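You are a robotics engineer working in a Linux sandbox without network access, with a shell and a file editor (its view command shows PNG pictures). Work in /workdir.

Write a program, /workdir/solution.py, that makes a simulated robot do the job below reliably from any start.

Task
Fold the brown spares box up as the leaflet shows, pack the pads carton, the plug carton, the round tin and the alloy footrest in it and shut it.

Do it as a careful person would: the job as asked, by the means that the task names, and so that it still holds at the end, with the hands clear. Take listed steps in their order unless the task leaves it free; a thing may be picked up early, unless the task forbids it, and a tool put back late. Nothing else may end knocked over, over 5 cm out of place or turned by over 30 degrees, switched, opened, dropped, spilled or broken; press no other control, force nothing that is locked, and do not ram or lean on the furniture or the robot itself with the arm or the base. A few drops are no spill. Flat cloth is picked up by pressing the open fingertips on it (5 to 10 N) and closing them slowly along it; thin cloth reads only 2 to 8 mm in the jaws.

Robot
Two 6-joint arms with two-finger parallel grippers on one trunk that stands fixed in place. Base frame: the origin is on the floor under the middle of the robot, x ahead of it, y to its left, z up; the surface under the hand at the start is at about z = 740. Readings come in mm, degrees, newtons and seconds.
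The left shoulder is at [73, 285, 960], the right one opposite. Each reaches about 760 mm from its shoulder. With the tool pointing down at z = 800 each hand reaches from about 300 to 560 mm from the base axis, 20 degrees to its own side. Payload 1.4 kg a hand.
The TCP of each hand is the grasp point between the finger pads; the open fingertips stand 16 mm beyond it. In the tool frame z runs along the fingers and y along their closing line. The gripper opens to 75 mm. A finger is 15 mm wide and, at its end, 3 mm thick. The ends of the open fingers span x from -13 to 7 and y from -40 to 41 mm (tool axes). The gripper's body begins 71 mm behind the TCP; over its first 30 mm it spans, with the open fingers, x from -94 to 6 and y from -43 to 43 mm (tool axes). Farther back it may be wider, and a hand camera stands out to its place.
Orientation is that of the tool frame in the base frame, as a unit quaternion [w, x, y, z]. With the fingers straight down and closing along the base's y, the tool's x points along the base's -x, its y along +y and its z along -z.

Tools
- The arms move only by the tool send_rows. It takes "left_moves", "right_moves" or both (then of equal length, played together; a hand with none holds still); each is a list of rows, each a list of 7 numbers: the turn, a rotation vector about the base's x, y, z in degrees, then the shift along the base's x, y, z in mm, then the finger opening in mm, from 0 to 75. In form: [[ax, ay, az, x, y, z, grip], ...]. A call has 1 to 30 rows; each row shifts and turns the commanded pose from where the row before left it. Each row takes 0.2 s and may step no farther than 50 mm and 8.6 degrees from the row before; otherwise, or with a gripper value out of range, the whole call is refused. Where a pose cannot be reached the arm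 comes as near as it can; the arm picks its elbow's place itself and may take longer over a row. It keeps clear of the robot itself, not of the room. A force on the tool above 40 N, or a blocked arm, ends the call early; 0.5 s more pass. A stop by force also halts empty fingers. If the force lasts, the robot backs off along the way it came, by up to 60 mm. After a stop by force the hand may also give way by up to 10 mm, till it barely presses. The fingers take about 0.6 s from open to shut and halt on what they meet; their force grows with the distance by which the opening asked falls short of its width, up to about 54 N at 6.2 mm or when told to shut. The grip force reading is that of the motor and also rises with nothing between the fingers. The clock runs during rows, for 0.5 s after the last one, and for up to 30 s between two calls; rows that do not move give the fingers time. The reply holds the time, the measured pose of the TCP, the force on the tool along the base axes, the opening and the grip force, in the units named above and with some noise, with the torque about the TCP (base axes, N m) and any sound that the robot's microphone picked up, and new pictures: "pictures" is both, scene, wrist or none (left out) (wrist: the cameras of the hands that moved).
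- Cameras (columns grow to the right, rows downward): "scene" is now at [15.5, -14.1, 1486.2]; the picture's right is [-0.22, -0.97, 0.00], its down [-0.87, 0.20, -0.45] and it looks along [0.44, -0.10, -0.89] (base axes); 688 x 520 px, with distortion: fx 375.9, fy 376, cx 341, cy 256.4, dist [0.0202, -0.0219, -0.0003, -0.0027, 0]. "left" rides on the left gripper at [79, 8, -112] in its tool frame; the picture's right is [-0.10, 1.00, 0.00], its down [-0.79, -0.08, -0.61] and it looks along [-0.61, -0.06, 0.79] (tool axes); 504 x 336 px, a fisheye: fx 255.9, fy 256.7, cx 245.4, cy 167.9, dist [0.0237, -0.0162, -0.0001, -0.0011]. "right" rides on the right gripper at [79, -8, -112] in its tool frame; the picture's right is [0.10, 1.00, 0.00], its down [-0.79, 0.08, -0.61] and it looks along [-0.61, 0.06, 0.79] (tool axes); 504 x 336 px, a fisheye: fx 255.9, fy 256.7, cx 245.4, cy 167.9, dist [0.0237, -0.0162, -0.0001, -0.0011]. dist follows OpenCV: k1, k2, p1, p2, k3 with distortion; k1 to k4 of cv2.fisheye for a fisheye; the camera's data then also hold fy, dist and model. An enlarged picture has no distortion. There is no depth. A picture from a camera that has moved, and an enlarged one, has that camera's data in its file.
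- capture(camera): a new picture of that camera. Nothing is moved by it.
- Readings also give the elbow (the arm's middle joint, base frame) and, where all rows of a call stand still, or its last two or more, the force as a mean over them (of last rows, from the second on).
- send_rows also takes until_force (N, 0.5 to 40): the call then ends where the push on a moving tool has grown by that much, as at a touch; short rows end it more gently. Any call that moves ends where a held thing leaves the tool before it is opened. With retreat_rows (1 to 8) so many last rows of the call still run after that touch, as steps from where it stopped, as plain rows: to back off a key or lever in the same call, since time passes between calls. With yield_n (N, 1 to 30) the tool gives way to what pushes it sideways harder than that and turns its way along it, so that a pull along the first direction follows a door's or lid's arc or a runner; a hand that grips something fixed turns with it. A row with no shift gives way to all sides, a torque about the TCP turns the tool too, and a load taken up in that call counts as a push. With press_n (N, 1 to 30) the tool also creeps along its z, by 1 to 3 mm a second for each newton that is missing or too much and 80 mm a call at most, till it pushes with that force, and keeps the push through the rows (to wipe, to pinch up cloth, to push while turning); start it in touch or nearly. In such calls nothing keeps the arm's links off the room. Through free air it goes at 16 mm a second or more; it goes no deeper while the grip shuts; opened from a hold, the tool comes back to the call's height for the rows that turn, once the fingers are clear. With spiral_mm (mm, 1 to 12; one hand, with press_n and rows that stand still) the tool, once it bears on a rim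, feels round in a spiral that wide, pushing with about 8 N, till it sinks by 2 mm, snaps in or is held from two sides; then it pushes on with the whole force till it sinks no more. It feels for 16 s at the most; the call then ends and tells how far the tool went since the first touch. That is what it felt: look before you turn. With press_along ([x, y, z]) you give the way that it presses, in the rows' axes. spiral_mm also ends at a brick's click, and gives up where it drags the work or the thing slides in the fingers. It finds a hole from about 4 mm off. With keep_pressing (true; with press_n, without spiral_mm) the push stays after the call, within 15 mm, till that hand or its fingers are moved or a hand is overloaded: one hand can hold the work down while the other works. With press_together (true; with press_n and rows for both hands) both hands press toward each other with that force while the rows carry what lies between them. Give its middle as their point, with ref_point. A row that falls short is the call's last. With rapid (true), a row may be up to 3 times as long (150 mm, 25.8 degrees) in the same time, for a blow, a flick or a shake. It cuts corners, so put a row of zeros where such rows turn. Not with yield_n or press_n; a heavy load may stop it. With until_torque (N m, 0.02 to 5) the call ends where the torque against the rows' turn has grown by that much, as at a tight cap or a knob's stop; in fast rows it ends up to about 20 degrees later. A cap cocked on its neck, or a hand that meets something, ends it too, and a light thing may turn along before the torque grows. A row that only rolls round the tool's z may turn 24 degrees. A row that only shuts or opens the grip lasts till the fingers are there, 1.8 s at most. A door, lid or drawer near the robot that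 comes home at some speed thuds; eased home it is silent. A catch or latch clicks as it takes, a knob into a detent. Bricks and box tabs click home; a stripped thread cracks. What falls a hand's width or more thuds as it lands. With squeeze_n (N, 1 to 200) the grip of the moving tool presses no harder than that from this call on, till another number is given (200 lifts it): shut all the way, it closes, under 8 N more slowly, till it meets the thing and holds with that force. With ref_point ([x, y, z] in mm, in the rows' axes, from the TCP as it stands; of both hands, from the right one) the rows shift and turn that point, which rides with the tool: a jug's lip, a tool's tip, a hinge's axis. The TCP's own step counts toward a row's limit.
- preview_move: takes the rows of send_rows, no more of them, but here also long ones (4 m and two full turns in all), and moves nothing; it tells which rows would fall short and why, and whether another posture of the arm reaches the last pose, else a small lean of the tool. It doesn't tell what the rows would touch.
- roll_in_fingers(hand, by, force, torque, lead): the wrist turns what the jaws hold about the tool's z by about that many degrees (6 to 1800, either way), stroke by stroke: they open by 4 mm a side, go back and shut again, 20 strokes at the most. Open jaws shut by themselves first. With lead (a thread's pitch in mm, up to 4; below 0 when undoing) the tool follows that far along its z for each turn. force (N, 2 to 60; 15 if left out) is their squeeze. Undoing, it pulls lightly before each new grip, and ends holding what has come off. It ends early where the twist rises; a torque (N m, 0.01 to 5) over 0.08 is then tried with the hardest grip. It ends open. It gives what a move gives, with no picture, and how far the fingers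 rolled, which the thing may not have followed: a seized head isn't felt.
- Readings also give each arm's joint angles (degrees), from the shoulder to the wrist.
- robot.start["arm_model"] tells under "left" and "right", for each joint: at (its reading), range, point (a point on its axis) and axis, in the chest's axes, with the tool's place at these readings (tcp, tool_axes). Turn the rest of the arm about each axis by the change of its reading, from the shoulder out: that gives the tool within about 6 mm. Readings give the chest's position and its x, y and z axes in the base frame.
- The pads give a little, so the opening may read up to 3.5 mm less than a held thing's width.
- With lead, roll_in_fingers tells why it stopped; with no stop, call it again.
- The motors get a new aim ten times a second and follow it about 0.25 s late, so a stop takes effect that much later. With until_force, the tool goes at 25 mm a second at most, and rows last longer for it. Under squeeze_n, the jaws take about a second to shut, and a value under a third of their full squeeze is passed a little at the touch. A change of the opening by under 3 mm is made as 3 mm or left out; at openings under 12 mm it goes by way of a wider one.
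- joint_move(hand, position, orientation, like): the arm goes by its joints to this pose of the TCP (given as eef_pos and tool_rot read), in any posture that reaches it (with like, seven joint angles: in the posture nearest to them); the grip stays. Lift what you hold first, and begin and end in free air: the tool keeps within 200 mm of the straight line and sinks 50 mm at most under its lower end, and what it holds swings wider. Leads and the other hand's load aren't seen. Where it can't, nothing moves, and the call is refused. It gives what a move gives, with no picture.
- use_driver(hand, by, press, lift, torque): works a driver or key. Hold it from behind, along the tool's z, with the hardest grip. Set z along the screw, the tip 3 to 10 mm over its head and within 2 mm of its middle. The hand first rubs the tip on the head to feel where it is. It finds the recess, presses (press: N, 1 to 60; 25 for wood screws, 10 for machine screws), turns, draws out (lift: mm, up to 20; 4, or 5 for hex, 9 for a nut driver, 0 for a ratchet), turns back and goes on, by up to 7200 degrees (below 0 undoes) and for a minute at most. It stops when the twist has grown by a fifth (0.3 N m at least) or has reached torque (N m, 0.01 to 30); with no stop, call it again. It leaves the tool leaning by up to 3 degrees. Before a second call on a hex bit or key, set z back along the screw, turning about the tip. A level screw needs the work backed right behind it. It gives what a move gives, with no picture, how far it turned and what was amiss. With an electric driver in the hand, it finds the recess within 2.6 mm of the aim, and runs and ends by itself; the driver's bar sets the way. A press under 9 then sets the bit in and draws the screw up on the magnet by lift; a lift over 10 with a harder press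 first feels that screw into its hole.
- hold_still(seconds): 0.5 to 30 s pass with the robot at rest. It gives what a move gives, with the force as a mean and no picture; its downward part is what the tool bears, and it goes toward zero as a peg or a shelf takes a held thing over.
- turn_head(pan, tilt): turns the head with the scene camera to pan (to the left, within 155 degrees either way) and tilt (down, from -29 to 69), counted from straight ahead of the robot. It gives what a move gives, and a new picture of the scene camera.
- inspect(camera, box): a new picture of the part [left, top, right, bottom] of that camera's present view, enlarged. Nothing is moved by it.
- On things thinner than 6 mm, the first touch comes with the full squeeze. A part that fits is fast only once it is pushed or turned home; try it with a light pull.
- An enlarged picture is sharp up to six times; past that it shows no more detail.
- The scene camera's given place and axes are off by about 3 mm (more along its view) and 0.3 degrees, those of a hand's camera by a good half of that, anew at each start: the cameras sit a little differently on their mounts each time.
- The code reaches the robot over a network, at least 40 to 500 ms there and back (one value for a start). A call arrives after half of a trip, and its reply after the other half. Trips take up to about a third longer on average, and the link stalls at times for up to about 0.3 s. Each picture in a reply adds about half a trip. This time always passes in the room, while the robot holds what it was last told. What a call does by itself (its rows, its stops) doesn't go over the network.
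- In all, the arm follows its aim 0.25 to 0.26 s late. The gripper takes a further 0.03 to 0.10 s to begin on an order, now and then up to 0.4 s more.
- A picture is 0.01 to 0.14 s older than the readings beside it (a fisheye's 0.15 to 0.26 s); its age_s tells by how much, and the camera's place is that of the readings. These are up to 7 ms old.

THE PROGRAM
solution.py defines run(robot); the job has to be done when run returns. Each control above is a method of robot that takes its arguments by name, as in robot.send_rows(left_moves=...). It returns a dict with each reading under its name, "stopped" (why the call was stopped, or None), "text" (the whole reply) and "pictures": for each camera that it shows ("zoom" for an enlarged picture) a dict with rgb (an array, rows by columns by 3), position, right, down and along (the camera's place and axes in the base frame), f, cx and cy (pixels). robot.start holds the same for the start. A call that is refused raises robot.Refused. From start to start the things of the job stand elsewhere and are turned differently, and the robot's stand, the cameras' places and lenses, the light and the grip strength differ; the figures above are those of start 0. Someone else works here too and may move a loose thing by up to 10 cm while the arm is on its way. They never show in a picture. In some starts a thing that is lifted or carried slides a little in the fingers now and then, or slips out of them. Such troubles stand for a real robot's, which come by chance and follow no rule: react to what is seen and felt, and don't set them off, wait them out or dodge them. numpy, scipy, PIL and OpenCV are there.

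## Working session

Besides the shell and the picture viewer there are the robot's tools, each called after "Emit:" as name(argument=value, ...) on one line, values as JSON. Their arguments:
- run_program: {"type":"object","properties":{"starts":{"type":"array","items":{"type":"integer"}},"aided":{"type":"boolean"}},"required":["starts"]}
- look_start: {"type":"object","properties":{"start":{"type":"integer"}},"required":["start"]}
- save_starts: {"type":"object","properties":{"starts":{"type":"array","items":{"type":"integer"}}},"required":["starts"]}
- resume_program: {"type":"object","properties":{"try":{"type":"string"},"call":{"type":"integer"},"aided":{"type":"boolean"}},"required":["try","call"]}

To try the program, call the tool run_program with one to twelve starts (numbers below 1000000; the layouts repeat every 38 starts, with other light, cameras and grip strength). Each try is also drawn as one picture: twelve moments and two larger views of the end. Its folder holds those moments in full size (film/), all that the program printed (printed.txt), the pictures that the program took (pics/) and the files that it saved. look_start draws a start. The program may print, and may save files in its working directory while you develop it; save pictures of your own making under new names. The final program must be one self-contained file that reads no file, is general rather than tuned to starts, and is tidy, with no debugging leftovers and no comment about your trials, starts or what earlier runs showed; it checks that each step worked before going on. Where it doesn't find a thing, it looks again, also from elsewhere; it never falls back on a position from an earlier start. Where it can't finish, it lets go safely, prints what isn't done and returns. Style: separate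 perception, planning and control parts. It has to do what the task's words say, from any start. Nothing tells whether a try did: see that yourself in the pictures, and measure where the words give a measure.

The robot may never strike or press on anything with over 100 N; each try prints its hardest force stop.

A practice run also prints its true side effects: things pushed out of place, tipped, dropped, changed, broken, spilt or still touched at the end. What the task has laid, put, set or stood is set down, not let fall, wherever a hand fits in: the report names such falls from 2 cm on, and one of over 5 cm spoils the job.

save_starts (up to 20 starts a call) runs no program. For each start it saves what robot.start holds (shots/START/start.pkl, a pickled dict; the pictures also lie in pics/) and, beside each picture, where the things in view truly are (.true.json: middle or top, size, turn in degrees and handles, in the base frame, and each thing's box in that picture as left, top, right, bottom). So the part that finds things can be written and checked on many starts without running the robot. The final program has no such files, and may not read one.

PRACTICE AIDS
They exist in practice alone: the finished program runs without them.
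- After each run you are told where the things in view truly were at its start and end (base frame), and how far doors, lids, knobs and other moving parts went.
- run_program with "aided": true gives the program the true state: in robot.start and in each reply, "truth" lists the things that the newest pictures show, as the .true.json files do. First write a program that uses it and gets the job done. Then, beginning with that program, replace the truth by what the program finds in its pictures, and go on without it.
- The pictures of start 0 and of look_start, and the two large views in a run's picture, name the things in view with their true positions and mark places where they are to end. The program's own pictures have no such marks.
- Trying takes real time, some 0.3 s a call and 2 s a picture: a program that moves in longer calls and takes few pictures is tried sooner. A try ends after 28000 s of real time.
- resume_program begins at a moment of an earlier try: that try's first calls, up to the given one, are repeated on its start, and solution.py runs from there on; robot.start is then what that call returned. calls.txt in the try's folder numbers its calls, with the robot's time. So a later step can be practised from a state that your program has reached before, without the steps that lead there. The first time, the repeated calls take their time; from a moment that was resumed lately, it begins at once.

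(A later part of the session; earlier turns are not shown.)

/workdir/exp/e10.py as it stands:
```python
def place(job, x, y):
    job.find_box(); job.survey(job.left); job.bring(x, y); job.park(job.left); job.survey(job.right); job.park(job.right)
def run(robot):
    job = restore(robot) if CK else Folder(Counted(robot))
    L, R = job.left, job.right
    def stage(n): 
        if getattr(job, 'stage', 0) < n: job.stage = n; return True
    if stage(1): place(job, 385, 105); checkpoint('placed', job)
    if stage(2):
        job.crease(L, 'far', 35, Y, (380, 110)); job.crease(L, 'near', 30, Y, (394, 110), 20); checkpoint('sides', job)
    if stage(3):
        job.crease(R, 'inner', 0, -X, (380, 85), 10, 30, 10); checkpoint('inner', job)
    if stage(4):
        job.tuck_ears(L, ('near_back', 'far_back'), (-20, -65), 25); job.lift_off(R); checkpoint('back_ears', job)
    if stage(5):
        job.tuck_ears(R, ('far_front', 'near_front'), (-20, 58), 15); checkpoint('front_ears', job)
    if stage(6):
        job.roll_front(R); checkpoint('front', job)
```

```bash
cd /workdir && ls . lib exp tmp && wc -l lib/*.py exp/e10.py exp/common.py && cat lib/a_geom.py lib/b_model.py
```

```text
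.:
__pycache__
exp
lib
pics
runs
shots
solution.py
start0
tmp

exp:
cal.py
cal2.py
common.py
e1.py
e10.py
e2.py
e3.py
e4.py
e5.py
e6.py
e7.py
e8.py
e9.py

lib:
a_geom.py
b_model.py
c_vision.py
d_control.py
e_eyes.py
f_plan.py
g_hands.py
h_fold.py

tmp:
an3.py
an4.py
an_cal.py
an_cal2.py
build.sh
cal.pkl
dev.py
f_plan_old.py
f_plan_sweep.py
fake.py
g_hands_sweep.py
hv.py
kin.py
lay.py
lg.sh
m0.png
m1.png
m31.png
m35.png
mont.py
o.png
ortho.py
pics.py
reach.py
search2.py
t1.py
viz.py
  256 lib/a_geom.py
   93 lib/b_model.py
  219 lib/c_vision.py
  250 lib/d_control.py
  104 lib/e_eyes.py
  118 lib/f_plan.py
  107 lib/g_hands.py
  107 lib/h_fold.py
   18 exp/e10.py
   82 exp/common.py
 1354 total
import cv2
import numpy as np
from scipy.linalg import block_diag
from scipy.optimize import nnls
from scipy.spatial import ConvexHull
from scipy.spatial.transform import Rotation

# ======================================================================
# Geometry: frames, arm kinematics, cameras (mm and degrees throughout)
# ======================================================================

TABLE_Z = 740.0
X, Y, Z = np.eye(3)


def vec(*values):
    return np.array(values, float)


def unit(v):
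    return np.asarray(v, float) / np.linalg.norm(v)


def wrap(angle):
    return (angle + 180.0) % 360.0 - 180.0


def sind(angle):
    return np.sin(np.radians(angle))


def cosd(angle):
    return np.cos(np.radians(angle))


def turn(axis, angle=1.0):
    """Rotation matrix of the rotation vector axis * angle."""
    return cv2.Rodrigues(np.radians(np.asarray(axis, float) * angle))[0]


def rotvec(matrix):
    return Rotation.from_matrix(matrix).as_rotvec(degrees=True)


def frame(rot=None, pos=(0, 0, 0)):
    pose = np.eye(4)
    if rot is not None:
        pose[:3, :3] = rot
    pose[:3, 3] = pos
    return pose


def inverse(pose):
    return frame(pose[:3, :3].T, -pose[:3, :3].T @ pose[:3, 3])


def apply(pose, points):
    return np.asarray(points, float) @ pose[:3, :3].T + pose[:3, 3]


def about(point, axis, angle):
    """The rigid motion that turns about a line."""
    rot = turn(axis, angle)
    return frame(rot, np.asarray(point, float) - rot @ np.asarray(point, float))


def blend(a, b, share):
    rot = turn(rotvec(b[:3, :3] @ a[:3, :3].T), share) @ a[:3, :3]
    return frame(rot, a[:3, 3] + share * (b[:3, 3] - a[:3, 3]))


def distance(a, b):
    """Shift and turn between two poses."""
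    return np.linalg.norm(b[:3, 3] - a[:3, 3]), np.linalg.norm(rotvec(b[:3, :3] @ a[:3, :3].T))


class Kinematics:
    """Closed-form model of one arm, built from the robot's own description."""

    JOINTS = (0, 1, 3, 4, 5, 6)
    HOME = vec(0, 0, 90, 0, 90, 0)

    def __init__(self, model, chest):
        points = [vec(*model["point"][j]) + chest for j in self.JOINTS]
        axes = [unit(model["axis"][j]) for j in self.JOINTS]
        tool = frame(np.array(model["tool_axes"], float).T, vec(*model["tcp"]) + chest)
        for n, j in enumerate(self.JOINTS):
            motion = about(points[n], axes[n], self.HOME[n] - model["at"][j])
            for k in range(n + 1, 6):
                points[k], axes[k] = apply(motion, points[k]), motion[:3, :3] @ axes[k]
            tool = motion @ tool
        self.points, self.axes = np.array(points), np.round(axes)
        self.tool = frame(np.round(tool[:3, :3]), tool[:3, 3])
        self.limits = np.array([model["range"][j] for j in self.JOINTS], float)
        self.base = self.points[0]
        self.wrist = vec(self.points[4][0], self.base[1], self.points[5][2])
        self.wrist_in_tool = apply(inverse(self.tool), self.wrist)

    def links(self, q):
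        motions, motion = [], np.eye(4)
        for point, axis, angle in zip(self.points, self.axes, q - self.HOME):
            motion = motion @ about(point, axis, angle)
            motions.append(motion)
        return motions

    def forward(self, q):
        return self.links(q)[-1] @ self.tool

    def jacobian(self, q):
        """Tool shift (mm) and turn (degrees) per degree of each joint."""
        motions = self.links(q)
        tcp = (motions[-1] @ self.tool)[:3, 3]
        columns = []
        for motion, point, axis in zip(motions, self.points, self.axes):
            axis = motion[:3, :3] @ axis
            columns.append(np.r_[np.radians(np.cross(axis, tcp - apply(motion, point))), axis])
        return np.array(columns).T

    def solve(self, pose):
        """Elbow-up joint angles for a tool pose, and the margin to the nearest limit (below 0: out of reach)."""
        wrist = apply(pose, self.wrist_in_tool) - self.base
        yaw = np.degrees(np.arctan2(wrist[1], wrist[0]))
        rot = turn(Z, -yaw) @ pose[:3, :3]
        side = np.degrees(np.arcsin(np.clip(rot[1, 2], -1, 1)))
        pitch = wrap(np.degrees(np.arctan2(-rot[2, 2], rot[0, 2])) - 45) + 45
        roll = (turn(Y, pitch) @ turn(Z, side)).T @ rot @ self.tool[:3, :3].T
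        roll = np.degrees(np.arctan2(roll[2, 1], roll[1, 1]))
        shoulder = self.points[1] - self.base
        upper, fore = self.points[2] - self.points[1], self.points[3] - self.points[2]
        link = self.wrist[0] - self.points[3][0]
        out = np.hypot(wrist[0], wrist[1]) - link * cosd(pitch) - shoulder[0]
        up = wrist[2] + link * sind(pitch) - shoulder[2]
        a, b, c = upper[2], np.hypot(fore[0], fore[2]), np.hypot(out, up)
        reach = min(c, a + b - 1e-3)
        bend = np.degrees(np.arccos(np.clip((reach ** 2 - a * a - b * b) / (2 * a * b), -1, 1)))
        q2 = np.degrees(np.arctan2(out, up) - np.arctan2(b * sind(bend), a + b * cosd(bend)))
        q3 = bend + np.degrees(np.arctan2(fore[2], fore[0]))
        q = vec(yaw * self.axes[0][2], q2, q3, wrap(pitch - q2 - q3 + 90),
                90 + side * self.axes[4][2], roll * self.axes[5][0])
        margin = min((q - self.limits[:, 0]).min(), (self.limits[:, 1] - q).min(), (a + b - c) / 2)
        return q, margin


class View:
    """A picture with its camera; pose is the camera's frame (right, down, along) in the world."""

    def __init__(self, data):
        self.rgb = np.asarray(data["rgb"])
        axes = np.array([data["right"], data["down"], data["along"]], float).T
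        self.given = frame(Rotation.from_matrix(axes).as_matrix(), data["position"])
        self.pose = self.given
        self.focal = vec(data["f"], data.get("fy", data["f"]))
        self.centre = vec(data["cx"], data["cy"])
        self.model = data.get("model")
        self.dist = np.asarray(data.get("dist", np.zeros(5)), float)
        self.size = vec(self.rgb.shape[1], self.rgb.shape[0])

    def project(self, points, pose=None):
        local = apply(inverse(self.pose if pose is None else pose), points)
        x, y, z = local[..., 0], local[..., 1], local[..., 2]
        k = self.dist
        if self.model == "fisheye":
            radius = np.maximum(np.hypot(x, y), 1e-9)
            t = np.arctan2(radius, z)
            t2 = np.minimum(t, 1.4) ** 2
            scale = t * (1 + t2 * (k[0] + t2 * (k[1] + t2 * (k[2] + t2 * k[3])))) / radius
            a, b = x * scale, y * scale
        else:
            z = np.maximum(z, 1.0)
            a, b = x / z, y / z
            r2 = np.minimum(a * a + b * b, 2.5)
            gain = 1 + r2 * (k[0] + r2 * (k[1] + r2 * k[4]))
            a, b = (a * gain + 2 * k[2] * a * b + k[3] * (r2 + 2 * a * a),
                    b * gain + k[2] * (r2 + 2 * b * b) + 2 * k[3] * a * b)
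        return np.stack([a, b], -1) * self.focal + self.centre

    def rays(self, pixels):
        """Unit directions in the world of the given pixels."""
        flat = ((np.asarray(pixels, float) - self.centre) / self.focal).reshape(-1, 1, 2)
        if self.model == "fisheye":
            flat = cv2.fisheye.undistortPoints(flat, np.eye(3), self.dist[:4])
        else:
            flat = cv2.undistortPoints(flat, np.eye(3), self.dist)
        rays = np.c_[flat.reshape(-1, 2), np.ones(len(flat))] @ self.pose[:3, :3].T
        return rays / np.linalg.norm(rays, axis=1, keepdims=True)

    def inside(self, pixels, border=0):
        ok = np.all((pixels >= border) & (pixels <= self.size - 1 - border), axis=-1)
        if self.model == "fisheye":
            ok &= np.linalg.norm((pixels - self.centre) / self.focal, axis=-1) < 1.03
        return ok

    def sample(self, image, pixels):
        pixels = np.asarray(pixels, np.float32)
        shape = pixels.shape[:-1]
        grid = pixels.reshape(-1, shape[-1], 2)
        values = cv2.remap(image, grid[..., 0].copy(), grid[..., 1].copy(), cv2.INTER_LINEAR,
                           borderMode=cv2.BORDER_REPLICATE)
        return values.reshape(shape + image.shape[2:])


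def corners(xs, ys, zs):
    return [(x, y, z) for x in xs for y in ys for z in zs]


def hand_parts(opening):
    """The hand as convex point sets in the tool frame: two fingers, body, wrist, camera."""
    fingers = []
    for s in (-1, 1):
        inner = s * opening / 2
        fingers.append(corners((-3, 6), (inner, inner + 3 * s), (16,))
                       + corners((-60, 8), (inner, inner + 22 * s), (-55,))
                       + corners((-92, 8), (inner, inner + 22 * s), (-71,)))
    return [np.array(part, float) for part in fingers + [
        corners((-94, 8), (-52, 52), (-66, -101)),
        corners((-78, -10), (-34, 34), (-101, -200)),
        corners((68, 100), (-22, 22), (-106, -138)) + corners((-12,), (-8, 8), (-112, -130))]]


def gap(a, b):
    """Distance between two convex point sets; 0 if they overlap."""
    points = (a[:, None] - b[None]).reshape(-1, 3)
    weights = nnls(np.vstack([points.T, np.full(len(points), 1e4)]), vec(0, 0, 0, 1e4), maxiter=2000)[0]
    return np.linalg.norm(weights @ points)


def clearance(these, those, enough=60.0):
    """Least distance between two lists of convex point sets, up to enough."""
    for a in these:
        for b in those:
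            if np.maximum(a.min(0) - b.max(0), b.min(0) - a.max(0)).max() < enough:
                enough = min(enough, gap(a, b))
    return enough


def hidden_by(hulls, points, eye, margin):
    """Which points lie behind any of the convex point sets, as seen from the eye."""
    hidden = np.zeros(len(points), bool)
    for hull in hulls:
        planes = ConvexHull(hull).equations
        start = planes[:, :3] @ eye + planes[:, 3] - margin
        rate = (points - eye) @ planes[:, :3].T
        share = -start / np.where(np.abs(rate) < 1e-9, 1e-9, rate)
        enter = np.where(rate < 0, share, 0).max(1)
        leave = np.where(rate >= 0, share, 1).min(1)
        hidden |= enter < np.minimum(leave, 1)
    return hidden


def arm_parts(kin, q):
    """Upper arm, forearm and wrist motors as convex point sets in the world."""
    motions, p = kin.links(q), kin.points
    parts = ((1, p[1], corners((-38, 38), (-42, 42), (-30, 300))),
             (2, p[2], corners((-35,), (-42, 42), (-35, 95)) + corners((280,), (-38, 38), (25, 95))),
             (3, p[3], corners((-35, 105), (-38, 38), (-35, 90))))
    return [apply(motions[link], origin + np.array(points, float)) for link, origin, points in parts]


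# ======================================================================
# The blank. Box frame: origin under the floor's middle, y towards the lid
# ======================================================================

CARD = 2.8


class Panel:
    """A rigid panel of the flat blank; a positive fold lifts it off the bench."""

    def __init__(self, parent, outline, outward=(0, 0), offset=0.0, creases=()):
        self.parent = parent
        self.outline = np.array(outline, float)
        self.outward = vec(*outward, 0)
        self.hinge = self.outward * offset + Z * CARD / 2
        self.axis = np.cross(self.outward, Z)
        self.depth = (self.outline @ self.outward[:2]).max() - offset
        self.creases = creases


def symmetric(half):
    return list(half) + [(-x, y) for x, y in reversed(half)]


def make_panels():
    """Each outline's last edge is its own crease; creases lists the edges that join other panels."""
    panels = {
        "floor": Panel(None, symmetric([(91.5, -86.6), (91.5, 86.6)]), creases=(0, 1, 2)),
        "front": Panel("floor", symmetric([(91.5, -86.6), (91.5, -89.5), (93.2, -95), (93.2, -139.7)]),
                       (0, -1), 86.6, (3,)),
        "top": Panel("front", symmetric([(89.2, -139.7), (89.0, -146.4)]), (0, -1), 139.7, (1,)),
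        "inner": Panel("top", symmetric([(89.0, -146.4), (86.6, -197.3), (68.8, -197.3), (66.8, -200.2),
                                         (35.2, -200.2), (33.2, -197.3)]), (0, -1), 146.4),
        "back": Panel("floor", symmetric([(91.5, 86.6), (91.5, 139.6)]), (0, 1), 86.6, (1,)),
        "lid": Panel("back", symmetric([(87.4, 139.6), (87.4, 145.7), (87.4, 294.5), (87.4, 302.0)]),
                     (0, 1), 139.6, (1, 3, 5)),
        "flap": Panel("lid", symmetric([(82.3, 302.0), (70.8, 346.0)]), (0, 1), 302.0),
    }
    for name, s in (("near", -1), ("far", 1)):
        panels[name] = Panel("floor", [(s * 91.5, -83.3), (s * 144.4, -83.3), (s * 144.4, 83.3), (s * 91.5, 83.3)],
                             (s, 0), 91.5, (0, 2))
        for end, e in (("front", -1), ("back", 1)):
            ear = [(94.6, 83.3), (94.6, 142.8), (132.5, 142.8), (142.3, 123.4), (142.3, 83.3)]
            panels[name + "_" + end] = Panel(name, [(s * x, e * y) for x, y in ear], (0, e), 83.3)
        wing = [(87.4, 145.7), (96, 147.5), (106, 154), (114.5, 163.5), (122.5, 176.5), (132, 195), (132, 276),
                (87.4, 294.5)]
        panels[name + "_wing"] = Panel("lid", [(s * x, y) for x, y in wing], (s, 0), 87.4)
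    return panels


PANELS = make_panels()
SLOTS = [np.array([(s * 32.7, -77.5), (s * 69, -77.5), (s * 69, -82.2), (s * 32.7, -82.2)], float) for s in (-1, 1)]


class Box:
    """Where the blank lies (x, y, yaw) and how far each crease is folded."""

    def __init__(self, x, y, yaw, **folds):
        self.state = dict({name: 0.0 for name in PANELS}, x=x, y=y, yaw=yaw, z=0.0, roll=0.0, pitch=0.0)
        self.state.update(folds)

    def changed(self, **values):
        return Box(**dict(self.state, **values))

    def __getitem__(self, key):
        return self.state[key]

    @property
    def pose(self):
        s = self.state
        return frame(turn(Z, s["yaw"]) @ turn(vec(s["roll"], s["pitch"], 0)), (s["x"], s["y"], TABLE_Z + s["z"]))

    def frames(self):
        """For each panel the motion from the flat blank's coordinates into the world."""
        frames = {}
        for name, panel in PANELS.items():
            if panel.parent is None:
                frames[name] = self.pose
            else:
                frames[name] = frames[panel.parent] @ about(panel.hinge, panel.axis, self.state[name])
        return frames

    def slabs(self, names=PANELS):
        """The panels as convex point sets in the world."""
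        frames = self.frames()
        return [apply(frames[n], [(x, y, z) for x, y in PANELS[n].outline for z in (0, CARD)]) for n in names]


def carried(name):
    """A panel and all those that hang on it."""
    return [name] + [n for child, panel in PANELS.items() if panel.parent == name for n in carried(child)]
```

```bash
cd /workdir && cat lib/d_control.py lib/e_eyes.py
```

```text
# ======================================================================
# Control: the two arms
# ======================================================================

STIFFNESS = vec(80, 80, 80, 22, 15, 15)
FRICTION_LAG = vec(0.33, 1.1, 0.8, 0.7, 0.55, 0.55)
WRIST_DELAY = vec(0, 0, 0, 0.17, 0.16, 0.13)
LINK_FLEX = 0.11
MOST_GIVE = 12.0
ROW_TIME = 0.2
STAND_FRONT = 232.0


class Failure(Exception):
    """A step cannot be done or did not work."""


class PoseError:
    """Learns how the true tool pose differs from the one read: joint offsets, sag, play, and the seat of base and hand."""

    SPREADS = np.r_[[1.5] * 6, 0.01, 0.08, 0.12, 0.25, 0.4, 0.2, [0.05] * 6, [2.5] * 3, [0.25] * 3, [6.0] * 3,
                    0.4, 0.6, 0.3]
    TYPICAL = np.r_[[0.0] * 6, 0, 0.03, 0.1, 0.35, 0.4, 0, -0.14, -0.03, 0, 0, -0.13, -0.1, [0.0] * 9, 0, -1.1, 0]
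    MASSES = ((1, 1, vec(0, 0, 132), 1.5), (2, 2, vec(122, 0, 55), 1.0), (3, 3, vec(50, 0, 20), 0.5),
              (4, 4, vec(0, 0, -40), 0.4), (5, 4, vec(80, 0, -50), 0.7))

    def __init__(self, kin):
        self.kin = kin
        self.mean, self.cov = self.TYPICAL.copy(), np.diag(self.SPREADS ** 2)

    def gravity(self, q):
        motions, torques = self.kin.links(q), np.zeros(6)
        for link, origin, offset, mass in self.MASSES:
            centre = apply(motions[link], self.kin.points[origin] + offset)
            for j in range(link + 1):
                axis, arm = motions[j][:3, :3] @ self.kin.axes[j], centre - apply(motions[j], self.kin.points[j])
                torques[j] += (axis[1] * arm[0] - axis[0] * arm[1]) * 9.81e-3 * mass
        return torques

    def basis(self, q, heading):
        jac, tool = self.kin.jacobian(q), self.kin.forward(q)
        swing = np.radians(np.cross(np.eye(3), tool[:3, 3] - self.kin.base)).T
        return np.c_[jac, jac * self.gravity(q), jac * heading, np.kron(np.eye(2), tool[:3, :3]),
                     np.block([[np.eye(3), swing], [np.zeros((3, 3)), np.eye(3)]])]

    def true_pose(self, q, heading):
        """The joints' share of the error is applied exactly, the seats' share to first order."""
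        m = self.mean
        tool = self.kin.forward(q + m[:6] + m[6:12] * self.gravity(q) + m[12:18] * heading)
        return frame(pos=m[24:27]) @ about(self.kin.base, m[27:30], 1.0) @ tool @ frame(turn(m[21:24]), m[18:21])

    def spreads(self, q):
        basis = self.basis(q, np.zeros(6))
        variance = np.diag(basis @ self.cov @ basis.T)
        return np.sqrt(variance[:3].max()) + 1.0, np.sqrt(variance[3:].max()) + 0.3

    def learn(self, q, heading, seen, cov, centre, doubt):
        """seen: the tool's pose as a picture of the box gives it; doubt: covariance of the box's x, y and yaw.
        Returns the box's share of the miss, and the doubt that is left."""
        expected, size = self.true_pose(q, heading), len(self.mean)
        miss = np.r_[seen[:3, 3] - expected[:3, 3], rotvec(seen[:3, :3] @ expected[:3, :3].T)]
        swing = np.r_[np.radians(np.cross(Z, seen[:3, 3] - centre)), Z]
        basis = np.c_[self.basis(q, heading), -np.eye(6)[:, :2], -swing]
        prior = block_diag(self.cov, doubt)
        noise = cov + np.diag([0.6 ** 2] * 3 + [0.12 ** 2] * 3)
        gain = prior @ basis.T @ np.linalg.inv(basis @ prior @ basis.T + noise)
        step, left = gain @ miss, prior - gain @ basis @ prior
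        self.mean, self.cov, self.miss = self.mean + step[:size], left[:size, :size], miss
        return step[size:], left[size:, size:]


def read_pose(reply, name):
    w, x, y, z = reply[name + "_tool_rot"]
    return frame(Rotation.from_quat([x, y, z, w]).as_matrix(), reply[name + "_eef_pos"])


class Arm:
    """One arm's state: what it was told (aim), what it is meant to reach (goal) and where it truly is (pose)."""

    def __init__(self, name, start):
        self.name, self.side = name, 1 if name == "left" else -1
        self.kin = Kinematics(start["arm_model"][name], vec(*start["chest position"]))
        self.error = PoseError(self.kin)
        self.mount = inverse(read_pose(start, name)) @ View(start["pictures"][name]).given
        self.heading, self.trim = np.zeros((2, 6))
        self.q = self.kin.solve(read_pose(start, name))[0]
        self.read(start)
        self.grip = float(np.clip(self.opening, 0, 75))
        self.forget_aim()

    def read(self, reply):
        q = self.kin.solve(read_pose(reply, self.name))[0]
        self.heading = np.clip(self.heading + (q - self.q) / 0.4, -1, 1)
        self.q, self.opening = q, reply[self.name + "_opening"]
        self.force, self.squeeze = vec(*reply[self.name + "_ft_force"]), reply[self.name + "_finger_force"]

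    def forget_aim(self):
        """After a stop the robot holds the pose that it has reached."""
        self.aim, self.goal_q, self.goal = self.kin.forward(self.q), self.q, self.pose
        self.lead, self.push = np.zeros((2, 6))

    @property
    def pose(self):
        return self.error.true_pose(self.q, self.heading)

    def point(self, at):
        """Where a point of the tool truly is, with the links bent by the present push."""
        return apply(self.error.true_pose(self.q - LINK_FLEX * self.give(self.q, self.push), self.heading), at)

    def joints_for(self, pose):
        """The readings at which the tool truly has this pose."""
        wanted = pose
        for _ in range(3):
            q, margin = self.kin.solve(wanted)
            wanted = pose @ inverse(self.error.true_pose(q, np.zeros(6))) @ self.kin.forward(q)
        return self.kin.solve(wanted)

    def margin(self, pose):
        """Above 0 if the arm reaches the pose without meeting a joint's limit or the robot's stand."""
        q, margin = self.joints_for(pose)
        wrist = apply(self.kin.forward(q), (-44, 0, -60))
        return min(margin, (wrist[0] - STAND_FRONT) / 2) if wrist[2] < 960 else margin

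    def hulls(self, pose, opening):
        """Hand and arm as convex point sets, with the tool at this pose."""
        return [apply(pose, part) for part in hand_parts(opening)] + arm_parts(self.kin, self.kin.solve(pose)[0])

    def give(self, q, push):
        """By how many degrees the joints yield while the tool exerts this force (N) and torque (N m)."""
        jac = self.kin.jacobian(q)
        give = np.degrees((np.degrees(jac[:3].T @ push[:3]) / 1000 + jac[3:].T @ push[3:]) / STIFFNESS)
        return give / max(1.0, np.abs(give).max() / MOST_GIVE)

    def sample(self, steps, speed):
        """Joint angles, opening and push for each row along straight legs between the waypoints."""
        samples, pose, grip, push = [], self.goal, self.grip, self.push
        for step in steps:
            shift, angle = distance(pose, step.pose)
            target = grip if step.grip is None else step.grip
            count = int(np.ceil(max(shift / (ROW_TIME * speed), angle / min(6.0, 0.06 * speed), abs(target - grip) / 25,
                                    np.linalg.norm((step.push - push)[:3]) / 4, step.wait / ROW_TIME, 0.5) - 1e-6))
            for share in np.arange(1, count + 1) / count:
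                q, margin = self.joints_for(blend(pose, step.pose, share))
                if margin < -1:
                    raise Failure("the %s arm cannot reach %s" % (self.name, np.round(step.pose[:3, 3])))
                samples.append((q, grip + (target - grip) * share, push + (step.push - push) * share))
            pose, grip, push = step.pose, target, step.push
        return samples

    def swing(self, poses, grip, speed):
        """Samples that go from pose to pose by the joints."""
        samples, q = [], self.goal_q
        for pose in poses:
            target, margin = self.joints_for(pose)
            if margin < -1:
                raise Failure("the %s arm cannot reach %s" % (self.name, np.round(pose[:3, 3])))
            shift, angle = distance(self.kin.forward(q), self.kin.forward(target))
            count = int(max(shift / (ROW_TIME * speed), angle / 7, np.abs(target - q).max() / 7)) + 1
            samples += [(q + (target - q) * share, grip, np.zeros(6)) for share in np.arange(1, count + 1) / count]
            q = target
        return samples

    def rows(self, samples):
        """The samples as rows, led ahead by the friction's lag, the wrist's delay and the yield under the push."""
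        rows, samples = [], samples + samples[-1:]
        for n, (q, self.grip, self.push) in enumerate(samples):
            rate = (samples[min(n + 1, len(samples) - 1)][0] - self.goal_q) / (2 * ROW_TIME)
            self.lead = np.clip(self.lead + (q - self.goal_q) / 0.15, -1, 1)
            self.goal_q = q
            command = q + FRICTION_LAG * self.lead + WRIST_DELAY * rate + self.trim
            command += (1 + LINK_FLEX) * self.give(q, self.push)
            aim = self.kin.forward(np.clip(command, *self.kin.limits.T))
            row = np.r_[rotvec(aim[:3, :3] @ self.aim[:3, :3].T), aim[:3, 3] - self.aim[:3, 3]]
            row /= max(1.0, np.linalg.norm(row[:3]) / 8.55, np.linalg.norm(row[3:]) / 49.5)
            self.aim = frame(turn(row[:3]) @ self.aim[:3, :3], self.aim[:3, 3] + row[3:])
            rows.append([*map(float, row), float(np.clip(self.grip, 0, 75))])
        self.goal = self.error.true_pose(self.goal_q, np.zeros(6))
        return rows


class Step:
    """A waypoint: true tool pose, finger opening (None: unchanged), the force that the tool's point at pushes with
    (or force and torque about the TCP), and the least time for the leg."""

    def __init__(self, pose, grip=None, push=(0, 0, 0), at=(0, 0, 16), wait=0.0):
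        self.pose, self.grip, self.wait = pose, grip, wait
        self.push = push if len(push) == 6 else np.r_[push, np.cross(pose[:3, :3] @ at, push) / 1000]


class Rig:
    """Sends paths to the robot and keeps both arms' state."""

    def __init__(self, robot):
        self.robot = robot
        self.left, self.right = Arm("left", robot.start), Arm("right", robot.start)
        self.arms = (self.left, self.right)
        self.reply = robot.start

    def other(self, arm):
        return self.right if arm is self.left else self.left

    def take(self, reply):
        self.reply = reply
        for arm in self.arms:
            if arm.name + "_eef_pos" in reply:
                arm.read(reply)
        return reply

    def move(self, arm, *steps, **options):
        return self.move_both({arm: steps}, **options)

    def move_both(self, paths, speed=150.0, free=False, **options):
        """Follow the waypoints at speed mm a second; free: they end in free air, where the miss trims the joints.
        Returns why the robot stopped early, or None."""
        return self.play({arm: arm.sample([s if isinstance(s, Step) else Step(s) for s in steps], speed)
                          for arm, steps in paths.items()}, free, **options)

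    def play(self, plans, free=False, **options):
        length = max(len(samples) for samples in plans.values())
        for part in np.array_split(np.arange(length), int(np.ceil(length / 29))):
            moves = {arm.name + "_moves": arm.rows([samples[min(n, len(samples) - 1)] for n in part])
                     for arm, samples in plans.items()}
            reply = self.take(self.robot.send_rows(**moves, **options))
            if reply["stopped"]:
                for arm in self.arms:
                    arm.forget_aim()
                return reply["stopped"]
            if "out of reach" in reply["text"]:
                log("OUT OF REACH", [v for k, v in reply.items() if "out of reach" in k])  # dev
                return self.hold_measured(plans)
        for arm in plans if free else ():
            arm.trim = np.clip(arm.trim + 0.3 * np.clip(arm.goal_q - arm.q, -0.8, 0.8), -1.0, 1.0)
        return None

    def hold_measured(self, arms):
        """After a call that fell short the aim is not known: set it anew a little above the present pose."""
        for arm in arms:
            pose = frame(pos=Z * 15) @ arm.kin.forward(arm.q)
            x, y, z, w = Rotation.from_matrix(pose[:3, :3]).as_quat()
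            try:
                self.take(self.robot.joint_move(hand=arm.name, position=pose[:3, 3].tolist(), orientation=[w, x, y, z],
                                                like=list(self.reply[arm.name + "_joint angles"])))
            except self.robot.Refused as refusal:
                log("REFUSED", refusal)  # dev
                pose = arm.kin.forward(arm.q)
            arm.forget_aim()
            arm.aim = pose
        return "out of reach"


# ======================================================================
# Looking: the cameras, tied to one world frame
# ======================================================================

DOWN = np.diag([-1.0, 1.0, -1.0])


class Eyes:
    """Takes pictures. The world frame is the scene camera's, levelled on the flat blank."""

    def __init__(self, rig):
        self.rig, self.robot = rig, rig.robot
        self.level, self.box, self.doubt = np.eye(4), None, np.zeros((3, 3))
        self.overview = View(rig.robot.start["pictures"]["scene"])

    def scene(self, reply=None):
        reply = reply or self.robot.capture(camera="scene")
        self.overview = View(reply["pictures"]["scene"])
        self.overview.pose = self.level @ self.overview.given
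        return self.overview

    def zoom(self, points, margin=8):
        """An enlarged scene picture that holds the points."""
        self.overview.pose = self.level @ self.overview.given
        pixels = self.overview.project(points)
        low = np.maximum(pixels.min(0) - margin, 0)
        high = np.minimum(pixels.max(0) + margin, self.overview.size - 1)
        view = View(self.robot.inspect(camera="scene", box=[int(v) for v in (*low, *high)])["pictures"]["zoom"])
        view.pose = self.level @ view.given
        return view

    def wrist(self, arm):
        view = View(self.robot.capture(camera=arm.name)["pictures"][arm.name])
        view.pose = arm.pose @ arm.mount
        return view

    def robot_hulls(self, viewer=None):
        """Convex point sets that cover both arms, without the camera that is looking."""
        hulls = []
        for arm in self.rig.arms:
            parts = hand_parts(arm.opening)
            hulls += [apply(arm.pose, part) for part in (parts[:3] if arm is viewer else parts)]
            if arm is not viewer:
                hulls += arm_parts(arm.kin, arm.q)
        return hulls

    def blocker(self, viewer=None, margin=4.0):
        hulls = self.robot_hulls(viewer)
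        fixed = None if viewer is None else (viewer.pose @ viewer.mount)[:3, 3]

        def blocked(points, eye):
            if fixed is not None:
                return hidden_by(hulls, points + fixed - eye, fixed, margin)
            return hidden_by(hulls, points, eye, margin) | (points[:, 0] < PLATE_SHADOW)
        return blocked

    def level_on(self, box):
        """Take the flat blank as the measure of the bench's height and tilt. Returns the Box."""
        view = self.zoom(box_points(box))
        fit = Fit(view, box, dict(x=10, y=10, yaw=3, z=5, roll=0.3, pitch=0.3), blocked=self.blocker()).run(18)
        if fit.support < 0.7:
            raise Failure("the flat blank is not seen clearly")
        eye, centre = view.pose[:3, 3], fit.box.pose[:3, 3]
        x, y, _ = centre + (centre - eye) * (TABLE_Z - centre[2]) / (centre[2] - eye[2])
        flat = Box(x, y, fit.box["yaw"])
        self.level = flat.pose @ inverse(fit.box.pose) @ self.level
        self.box = flat
        return flat

    def touched(self, shift=14.0, angle=3.0):
        """The box may have slid by about this much."""
        self.doubt = np.diag(np.maximum(np.diag(self.doubt), vec(shift, shift, angle) ** 2))

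    def look(self, arm, **folds):
        """From one wrist picture, update the box and the arm's pose error. folds: for the creases that have been
        worked, the least and greatest likely angle. Returns whether the picture served."""
        view, box, blocked, pivot = self.wrist(arm), self.box, self.blocker(arm), arm.pose[:3, 3]
        shift, angle = arm.error.spreads(arm.q)
        reach = min(30.0, 8 + 1.2 * shift + 6 * angle)
        slide, swing = self.doubt[0, 0] ** 0.5, self.doubt[2, 2] ** 0.5
        spreads = (2 * np.hypot(shift, slide), 2 * np.hypot(angle, swing))
        skip = [n for name in folds for n in carried(name)]
        if slide > 3:
            view.pose = inverse(Fit(view, box, blocked=blocked, skip=skip).locate(3 * slide, 3 * swing)) @ view.pose
        if folds:
            view.pose, reach = Fit(view, box, {}, spreads, blocked, pivot, skip).run(reach).camera, 4.0
            for name, (low, high) in folds.items():
                box = box.changed(**{name: Fit(view, box, blocked=blocked).scan(name, np.arange(low, high + 1, 2.0))})
        bent = {name: 2.0 for name in PANELS if abs(box[name]) > 1 or name in folds}
        self.fit = fit = Fit(view, box, bent, spreads, blocked, pivot).run(reach)
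        if fit.support < 0.7 or fit.count < 40:
            return False
        step, self.doubt = arm.error.learn(arm.q, arm.heading, fit.camera @ inverse(arm.mount), fit.cov[-6:, -6:],
                                           box.pose[:3, 3], self.doubt)
        self.box = fit.box.changed(x=box["x"] + step[0], y=box["y"] + step[1], yaw=box["yaw"] + step[2])
        arm.goal = arm.error.true_pose(arm.goal_q, np.zeros(6))
        return True


def box_points(box, names=PANELS):
    frames = box.frames()
    return np.concatenate([apply(frames[n], np.c_[PANELS[n].outline, np.zeros(len(PANELS[n].outline))]) for n in names])
```

```bash
cd /workdir && cat lib/f_plan.py lib/g_hands.py
```

```text
# ======================================================================
# Planning: hand poses and paths, worked out from the box as it is seen
# ======================================================================

TIP = vec(1.5, 0, 16)


def hand(yaw, lean, tip, at=TIP):
    """A tool pose with its point at on tip; lean: the direction that the fingers point to, and how far from down."""
    rot = turn(vec(sind(lean[0]), -cosd(lean[0]), 0), lean[1]) @ turn(Z, yaw) @ DOWN
    return frame(rot, vec(*tip) - rot @ at)


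def raised(pose, height):
    return frame(pos=Z * height) @ pose


def drawn_back(pose, length):
    return pose @ frame(pos=-Z * length)


def free_way(arm, target, grip, obstacles, speed):
    """Samples that take the arm to the target clear of the obstacles, over the top where need be."""
    def room(q):
        hulls = arm.hulls(arm.error.true_pose(q, np.zeros(6)), max(grip, arm.grip))
        return min(clearance(hulls, obstacles, 25.0), min(hull[:, 2].min() for hull in hulls[:5]) - TABLE_Z)

    needed = min(room(arm.goal_q), room(arm.joints_for(target)[0]), 25.0) - 3
    best = None
    for height in (0, 120, 190, 260, 330):
        lifted = [raised(pose, TABLE_Z + height - pose[2, 3]) for pose in (arm.goal, target)
                  if pose[2, 3] < TABLE_Z + height - 10]
        samples = arm.swing([pose for pose in lifted if arm.margin(pose) > 0] + [target], grip, speed)
        least = min(room(q) for q, _, _ in samples)
        if least >= needed:
            return samples
        if best is None or least > best[0]:
            best = least, samples
    if best[0] <= 0 < needed:
        raise Failure("the %s arm finds no free way" % arm.name)
    return best[1]


def crease_moment(angle, length):
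    """What a crease of this length resists with (N mm) when first bent to this angle."""
    return length / 167 * min(13.0 * angle, 101 + 5.6 * angle)


class Straddle:
    """The jaws across a crease whose inner panel lies on the bench: u runs outward from the crease, z up from the
    bench, and lean tips the hand inward. The hand camera is on the side that camera (a world direction) names, and
    tilt tips the hand to that side."""

    def __init__(self, box, name, along, camera, tilt=0.0):
        panel = PANELS[name]
        side = np.cross(Z, panel.outward)
        place = frame(np.c_[panel.outward, side, Z], panel.hinge * (1, 1, 0) + np.abs(side) * along)
        self.frame = box.frames()[panel.parent] @ place
        self.depth = 50.9 if name == "inner" else panel.depth
        self.sense = np.sign(self.frame[:3, 1] @ camera)
        self.rot = turn(Z, -90 * self.sense) @ DOWN @ turn(Y, -tilt)
        self.tip = TIP + X * 4.5 * (tilt > 0)

    def pose(self, lean, u, z, at):
        rot = turn(Y, -lean) @ self.rot
        return self.frame @ frame(rot, vec(u, 0, z) - rot @ at)

    def heel(self, opening):
        """The inner fingertip's outer corner, in the tool frame."""
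        return self.tip - Y * self.sense * (opening / 2 + 3)

    def standing(self, lean, inset, opening, press=0.0, height=CARD, grip=None, wait=0.0, both=False, inward=0.0):
        """The inner fingertip on the inner panel, its heel inset from the crease; both: the press is shared."""
        heel, push = self.heel(opening), -Z * press - self.frame[:3, 0] * inward
        return Step(self.pose(lean, -inset, height, heel), grip, push, self.tip if both else heel, wait)

    def span(self, lean, inset, start):
        """The opening while the outer pad carries the panel's edge along from the angle start."""
        rise = min(self.depth * sind(start) + inset * sind(lean), 0.9 * self.depth)
        return np.sqrt(self.depth ** 2 - rise ** 2) + inset * cosd(lean) - 3

    def greatest_lean(self, arm, wanted):
        for lean in range(20, wanted + 1, 2):
            if min(arm.margin(self.standing(lean, *place).pose) for place in ((18, 45), (6, 3))) < 3:
                return lean - 2
        return wanted


def ear_path(box, name, camera):
    """The shut fingertips come down outside an ear, push it round far past square, low down, and leave again."""
    panel, steps = PANELS[name], []
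    spot = vec(np.sign(panel.outline[0, 0]) * 104, panel.outward[1] * 130, -4)
    for angle, load, height in [(-16, 0, 65), (-16, 0, 0)] + [(a, 1.25, 0) for a in (*range(0, 166, 15), 165)] + [
            (110, 0.3, 0), (62, 0, 0), (62, 0, 65)]:
        place = box.changed(**{name: angle}).frames()[name]
        lean = turn(unit(np.cross(place[:3, 2], Z)), np.interp(angle, (60, 130), (0, 22)))
        rot = lean @ turn(Z, box["yaw"] + camera - 180) @ DOWN @ turn(Y, -19)
        pose = frame(rot, apply(place, spot) + Z * height - rot @ TIP)
        steps.append(Step(pose, 0, place[:3, 2] * load * crease_moment(max(angle, 0), 48) / 47))
    return steps


def front_path(box):
    """The inner finger's back goes under the front strip, raises the wall, and rolls the rest over and down, while
    the outer finger comes down outside the wall."""
    jaw = Straddle(box, "front", 0, -X)
    #        lean, u, z, opening, push outward, push up
    table = ((-48, 128, 70, 0, 0, 0), (-48, 128, 8, 0, 0, 0), (-48, 102, 8, 0, -1, 0), (-48, 82, 22, 0, -3, 2),
             (-48, 55, 30, 0, -4, 4), (-44, 41, 43, 12, -6, 5), (-28, 22, 57, 30, -10, 4), (-15, 0, 63, 42, -13, 0),
             (-15, -20, 68, 46, -10, -5), (-15, -36, 58, 50, -7, -10), (-12, -42, 42, 52, -3, -12), (-6, -38, 28, 42, 0, -11),
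             (0, -27, 17, 26, 0, -7), (0, -16, 12, 12, 0, -4), (0, -11, 12, 0, 0, -2), (0, -11, 12, 0, 0, -2))
    steps = []
    for lean, u, z, opening, outward, up in table:
        heel = jaw.heel(max(opening, 9) if u < 0 else opening)
        steps.append(Step(jaw.pose(lean, u, z, heel), opening, jaw.frame[:3, 0] * outward + Z * up, heel, 0.4))
    return steps


# ======================================================================
# The job: moving about, looking and shifting the box
# ======================================================================

PARK = {"left": frame(DOWN, (250, 520, 1000)), "right": frame(DOWN, (250, -480, 1000))}
SURVEY = {"left": ((-20, (0, 15), (20, 120, 110)), (-80, (-90, 30), (-20, 20, 80)),
                   (30, (0, 10), (-40, 200, 80)), (-90, (0, 25), (-120, 60, 70))),
          "right": ((40, (40, 20), (-30, -80, 110)), (90, (0, 30), (-120, 0, 70)),
                    (90, (90, 35), (0, -60, 80)), (0, (60, 25), (-40, -140, 80)))}


class Worker:
    """The robot at the bench: what all steps of the job share."""

    def __init__(self, robot):
        self.rig = Rig(robot)
        self.eyes = Eyes(self.rig)
        self.left, self.right = self.rig.arms

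    @property
    def box(self):
        return self.eyes.box

    def obstacles(self, arm):
        other = self.rig.other(arm)
        return other.hulls(other.pose, other.opening) + (self.box.slabs() if self.box else [])

    def travel(self, arm, pose, grip=None, speed=200.0):
        samples = free_way(arm, pose, arm.grip if grip is None else grip, self.obstacles(arm), speed)
        if self.rig.play({arm: samples}, free=True):
            raise Failure("the %s arm was stopped on its way" % arm.name)

    def park(self, arm):
        if distance(arm.goal, PARK[arm.name])[0] > 30:
            self.travel(arm, PARK[arm.name])

    def look(self, arm, **folds):
        ok = self.eyes.look(arm, **folds)
        seen(self.eyes, arm, ok, folds)  # dev
        return ok

    def find_box(self):
        self.rig.move_both({arm: [PARK[arm.name]] for arm in self.rig.arms}, speed=220)
        box, _ = find_blank(self.eyes.scene(self.rig.take(self.rig.robot.turn_head(pan=12, tilt=62))))
        self.eyes.level_on(box)

    def survey(self, arm):
        """Learn the arm's pose error from several views of the blank."""
        for yaw, lean, tip in SURVEY[arm.name]:
            pose = self.box.pose @ hand(yaw, lean, tip)
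            if arm.margin(pose) > 2:
                self.travel(arm, pose)
                self.look(arm)

    def drag(self, arm, x, y):
        """Slide the box under the open fingertips."""
        shift = vec(x - self.box["x"], y - self.box["y"], 0)
        starts = [self.box.pose @ hand(-60 * arm.side, (-60 * arm.side, lean), (-10, 20 * arm.side, CARD + lean / 10))
                  for lean in (0, 10, 20, 30)]
        start = max(starts, key=lambda pose: min(10, arm.margin(raised(pose, 75)), arm.margin(frame(pos=shift + Z * 75) @ pose)))
        self.travel(arm, raised(start, 75), 75)
        self.rig.move(arm, raised(start, 8), speed=120)
        self.rig.move(arm, raised(start, 2), Step(start, push=-Z * 11, wait=0.8), speed=50)
        first, end, left = arm.point(TIP), start, shift
        for _ in range(3):
            push = 11 * (0.5 * unit(left) - Z)
            before, end = end, frame(pos=left) @ end
            self.rig.move(arm, Step(before, push=push), Step(end, push=push), Step(end, push=push, wait=0.4), speed=80)
            left = (shift - arm.point(TIP) + first) * (1, 1, 0)
            tell(self.rig, " drag %s" % left.round(), arm)  # dev
            if left @ unit(shift) < 5:
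                break
        end = frame(pos=(arm.point(TIP) - apply(end, TIP)) * (1, 1, 0)) @ end
        self.rig.move(arm, Step(end, push=-Z * 8), end, raised(end, 8), raised(end, 75), speed=120, free=True)
        tell(self.rig, "dragged")  # dev
        self.eyes.box = self.box.changed(x=x - left[0], y=y - left[1])
        self.eyes.touched()
        self.look(arm)

    def bring(self, x, y, within=12.0):
        for _ in range(3):
            if np.hypot(x - self.box["x"], y - self.box["y"]) > within:
                arm = self.left if y + self.box["y"] > 0 else self.right
                self.park(self.rig.other(arm))
                self.drag(arm, x, y)

    def bear_down(self, arm, step, press):
        """Come to rest on a surface with step(force), and return the force to ask for so that it bears press."""
        self.rig.move(arm, step(2.0), step(2.0), step(12.0), step(12.0), speed=40)
        return float(np.clip(12 + 0.8 * (press - arm.force[2]), 10, press + 1))

    def hold(self, arm, pose, press=17.0):
        """Set the shut fingertips down on the card and keep it pressed to the bench."""
        self.travel(arm, raised(pose, 25), 0)
        self.rig.move(arm, raised(pose, 3), Step(pose, push=-Z * press), speed=60)

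    def lift_off(self, arm, height=70.0):
        self.rig.move(arm, arm.goal, raised(arm.goal, height))

    def work(self, arm, steps, speed, press=20.0, brace=0.75):
        """Follow the steps while the other hand holds the box down and braces it against the push."""
        holder, samples = self.rig.other(arm), arm.sample(steps, speed)
        held = [(holder.goal_q, holder.grip, Step(holder.goal, push=-Z * press - brace * push[:3] * (1, 1, 0)).push)
                for _, _, push in samples]
        return self.rig.play({arm: samples, holder: held})
```

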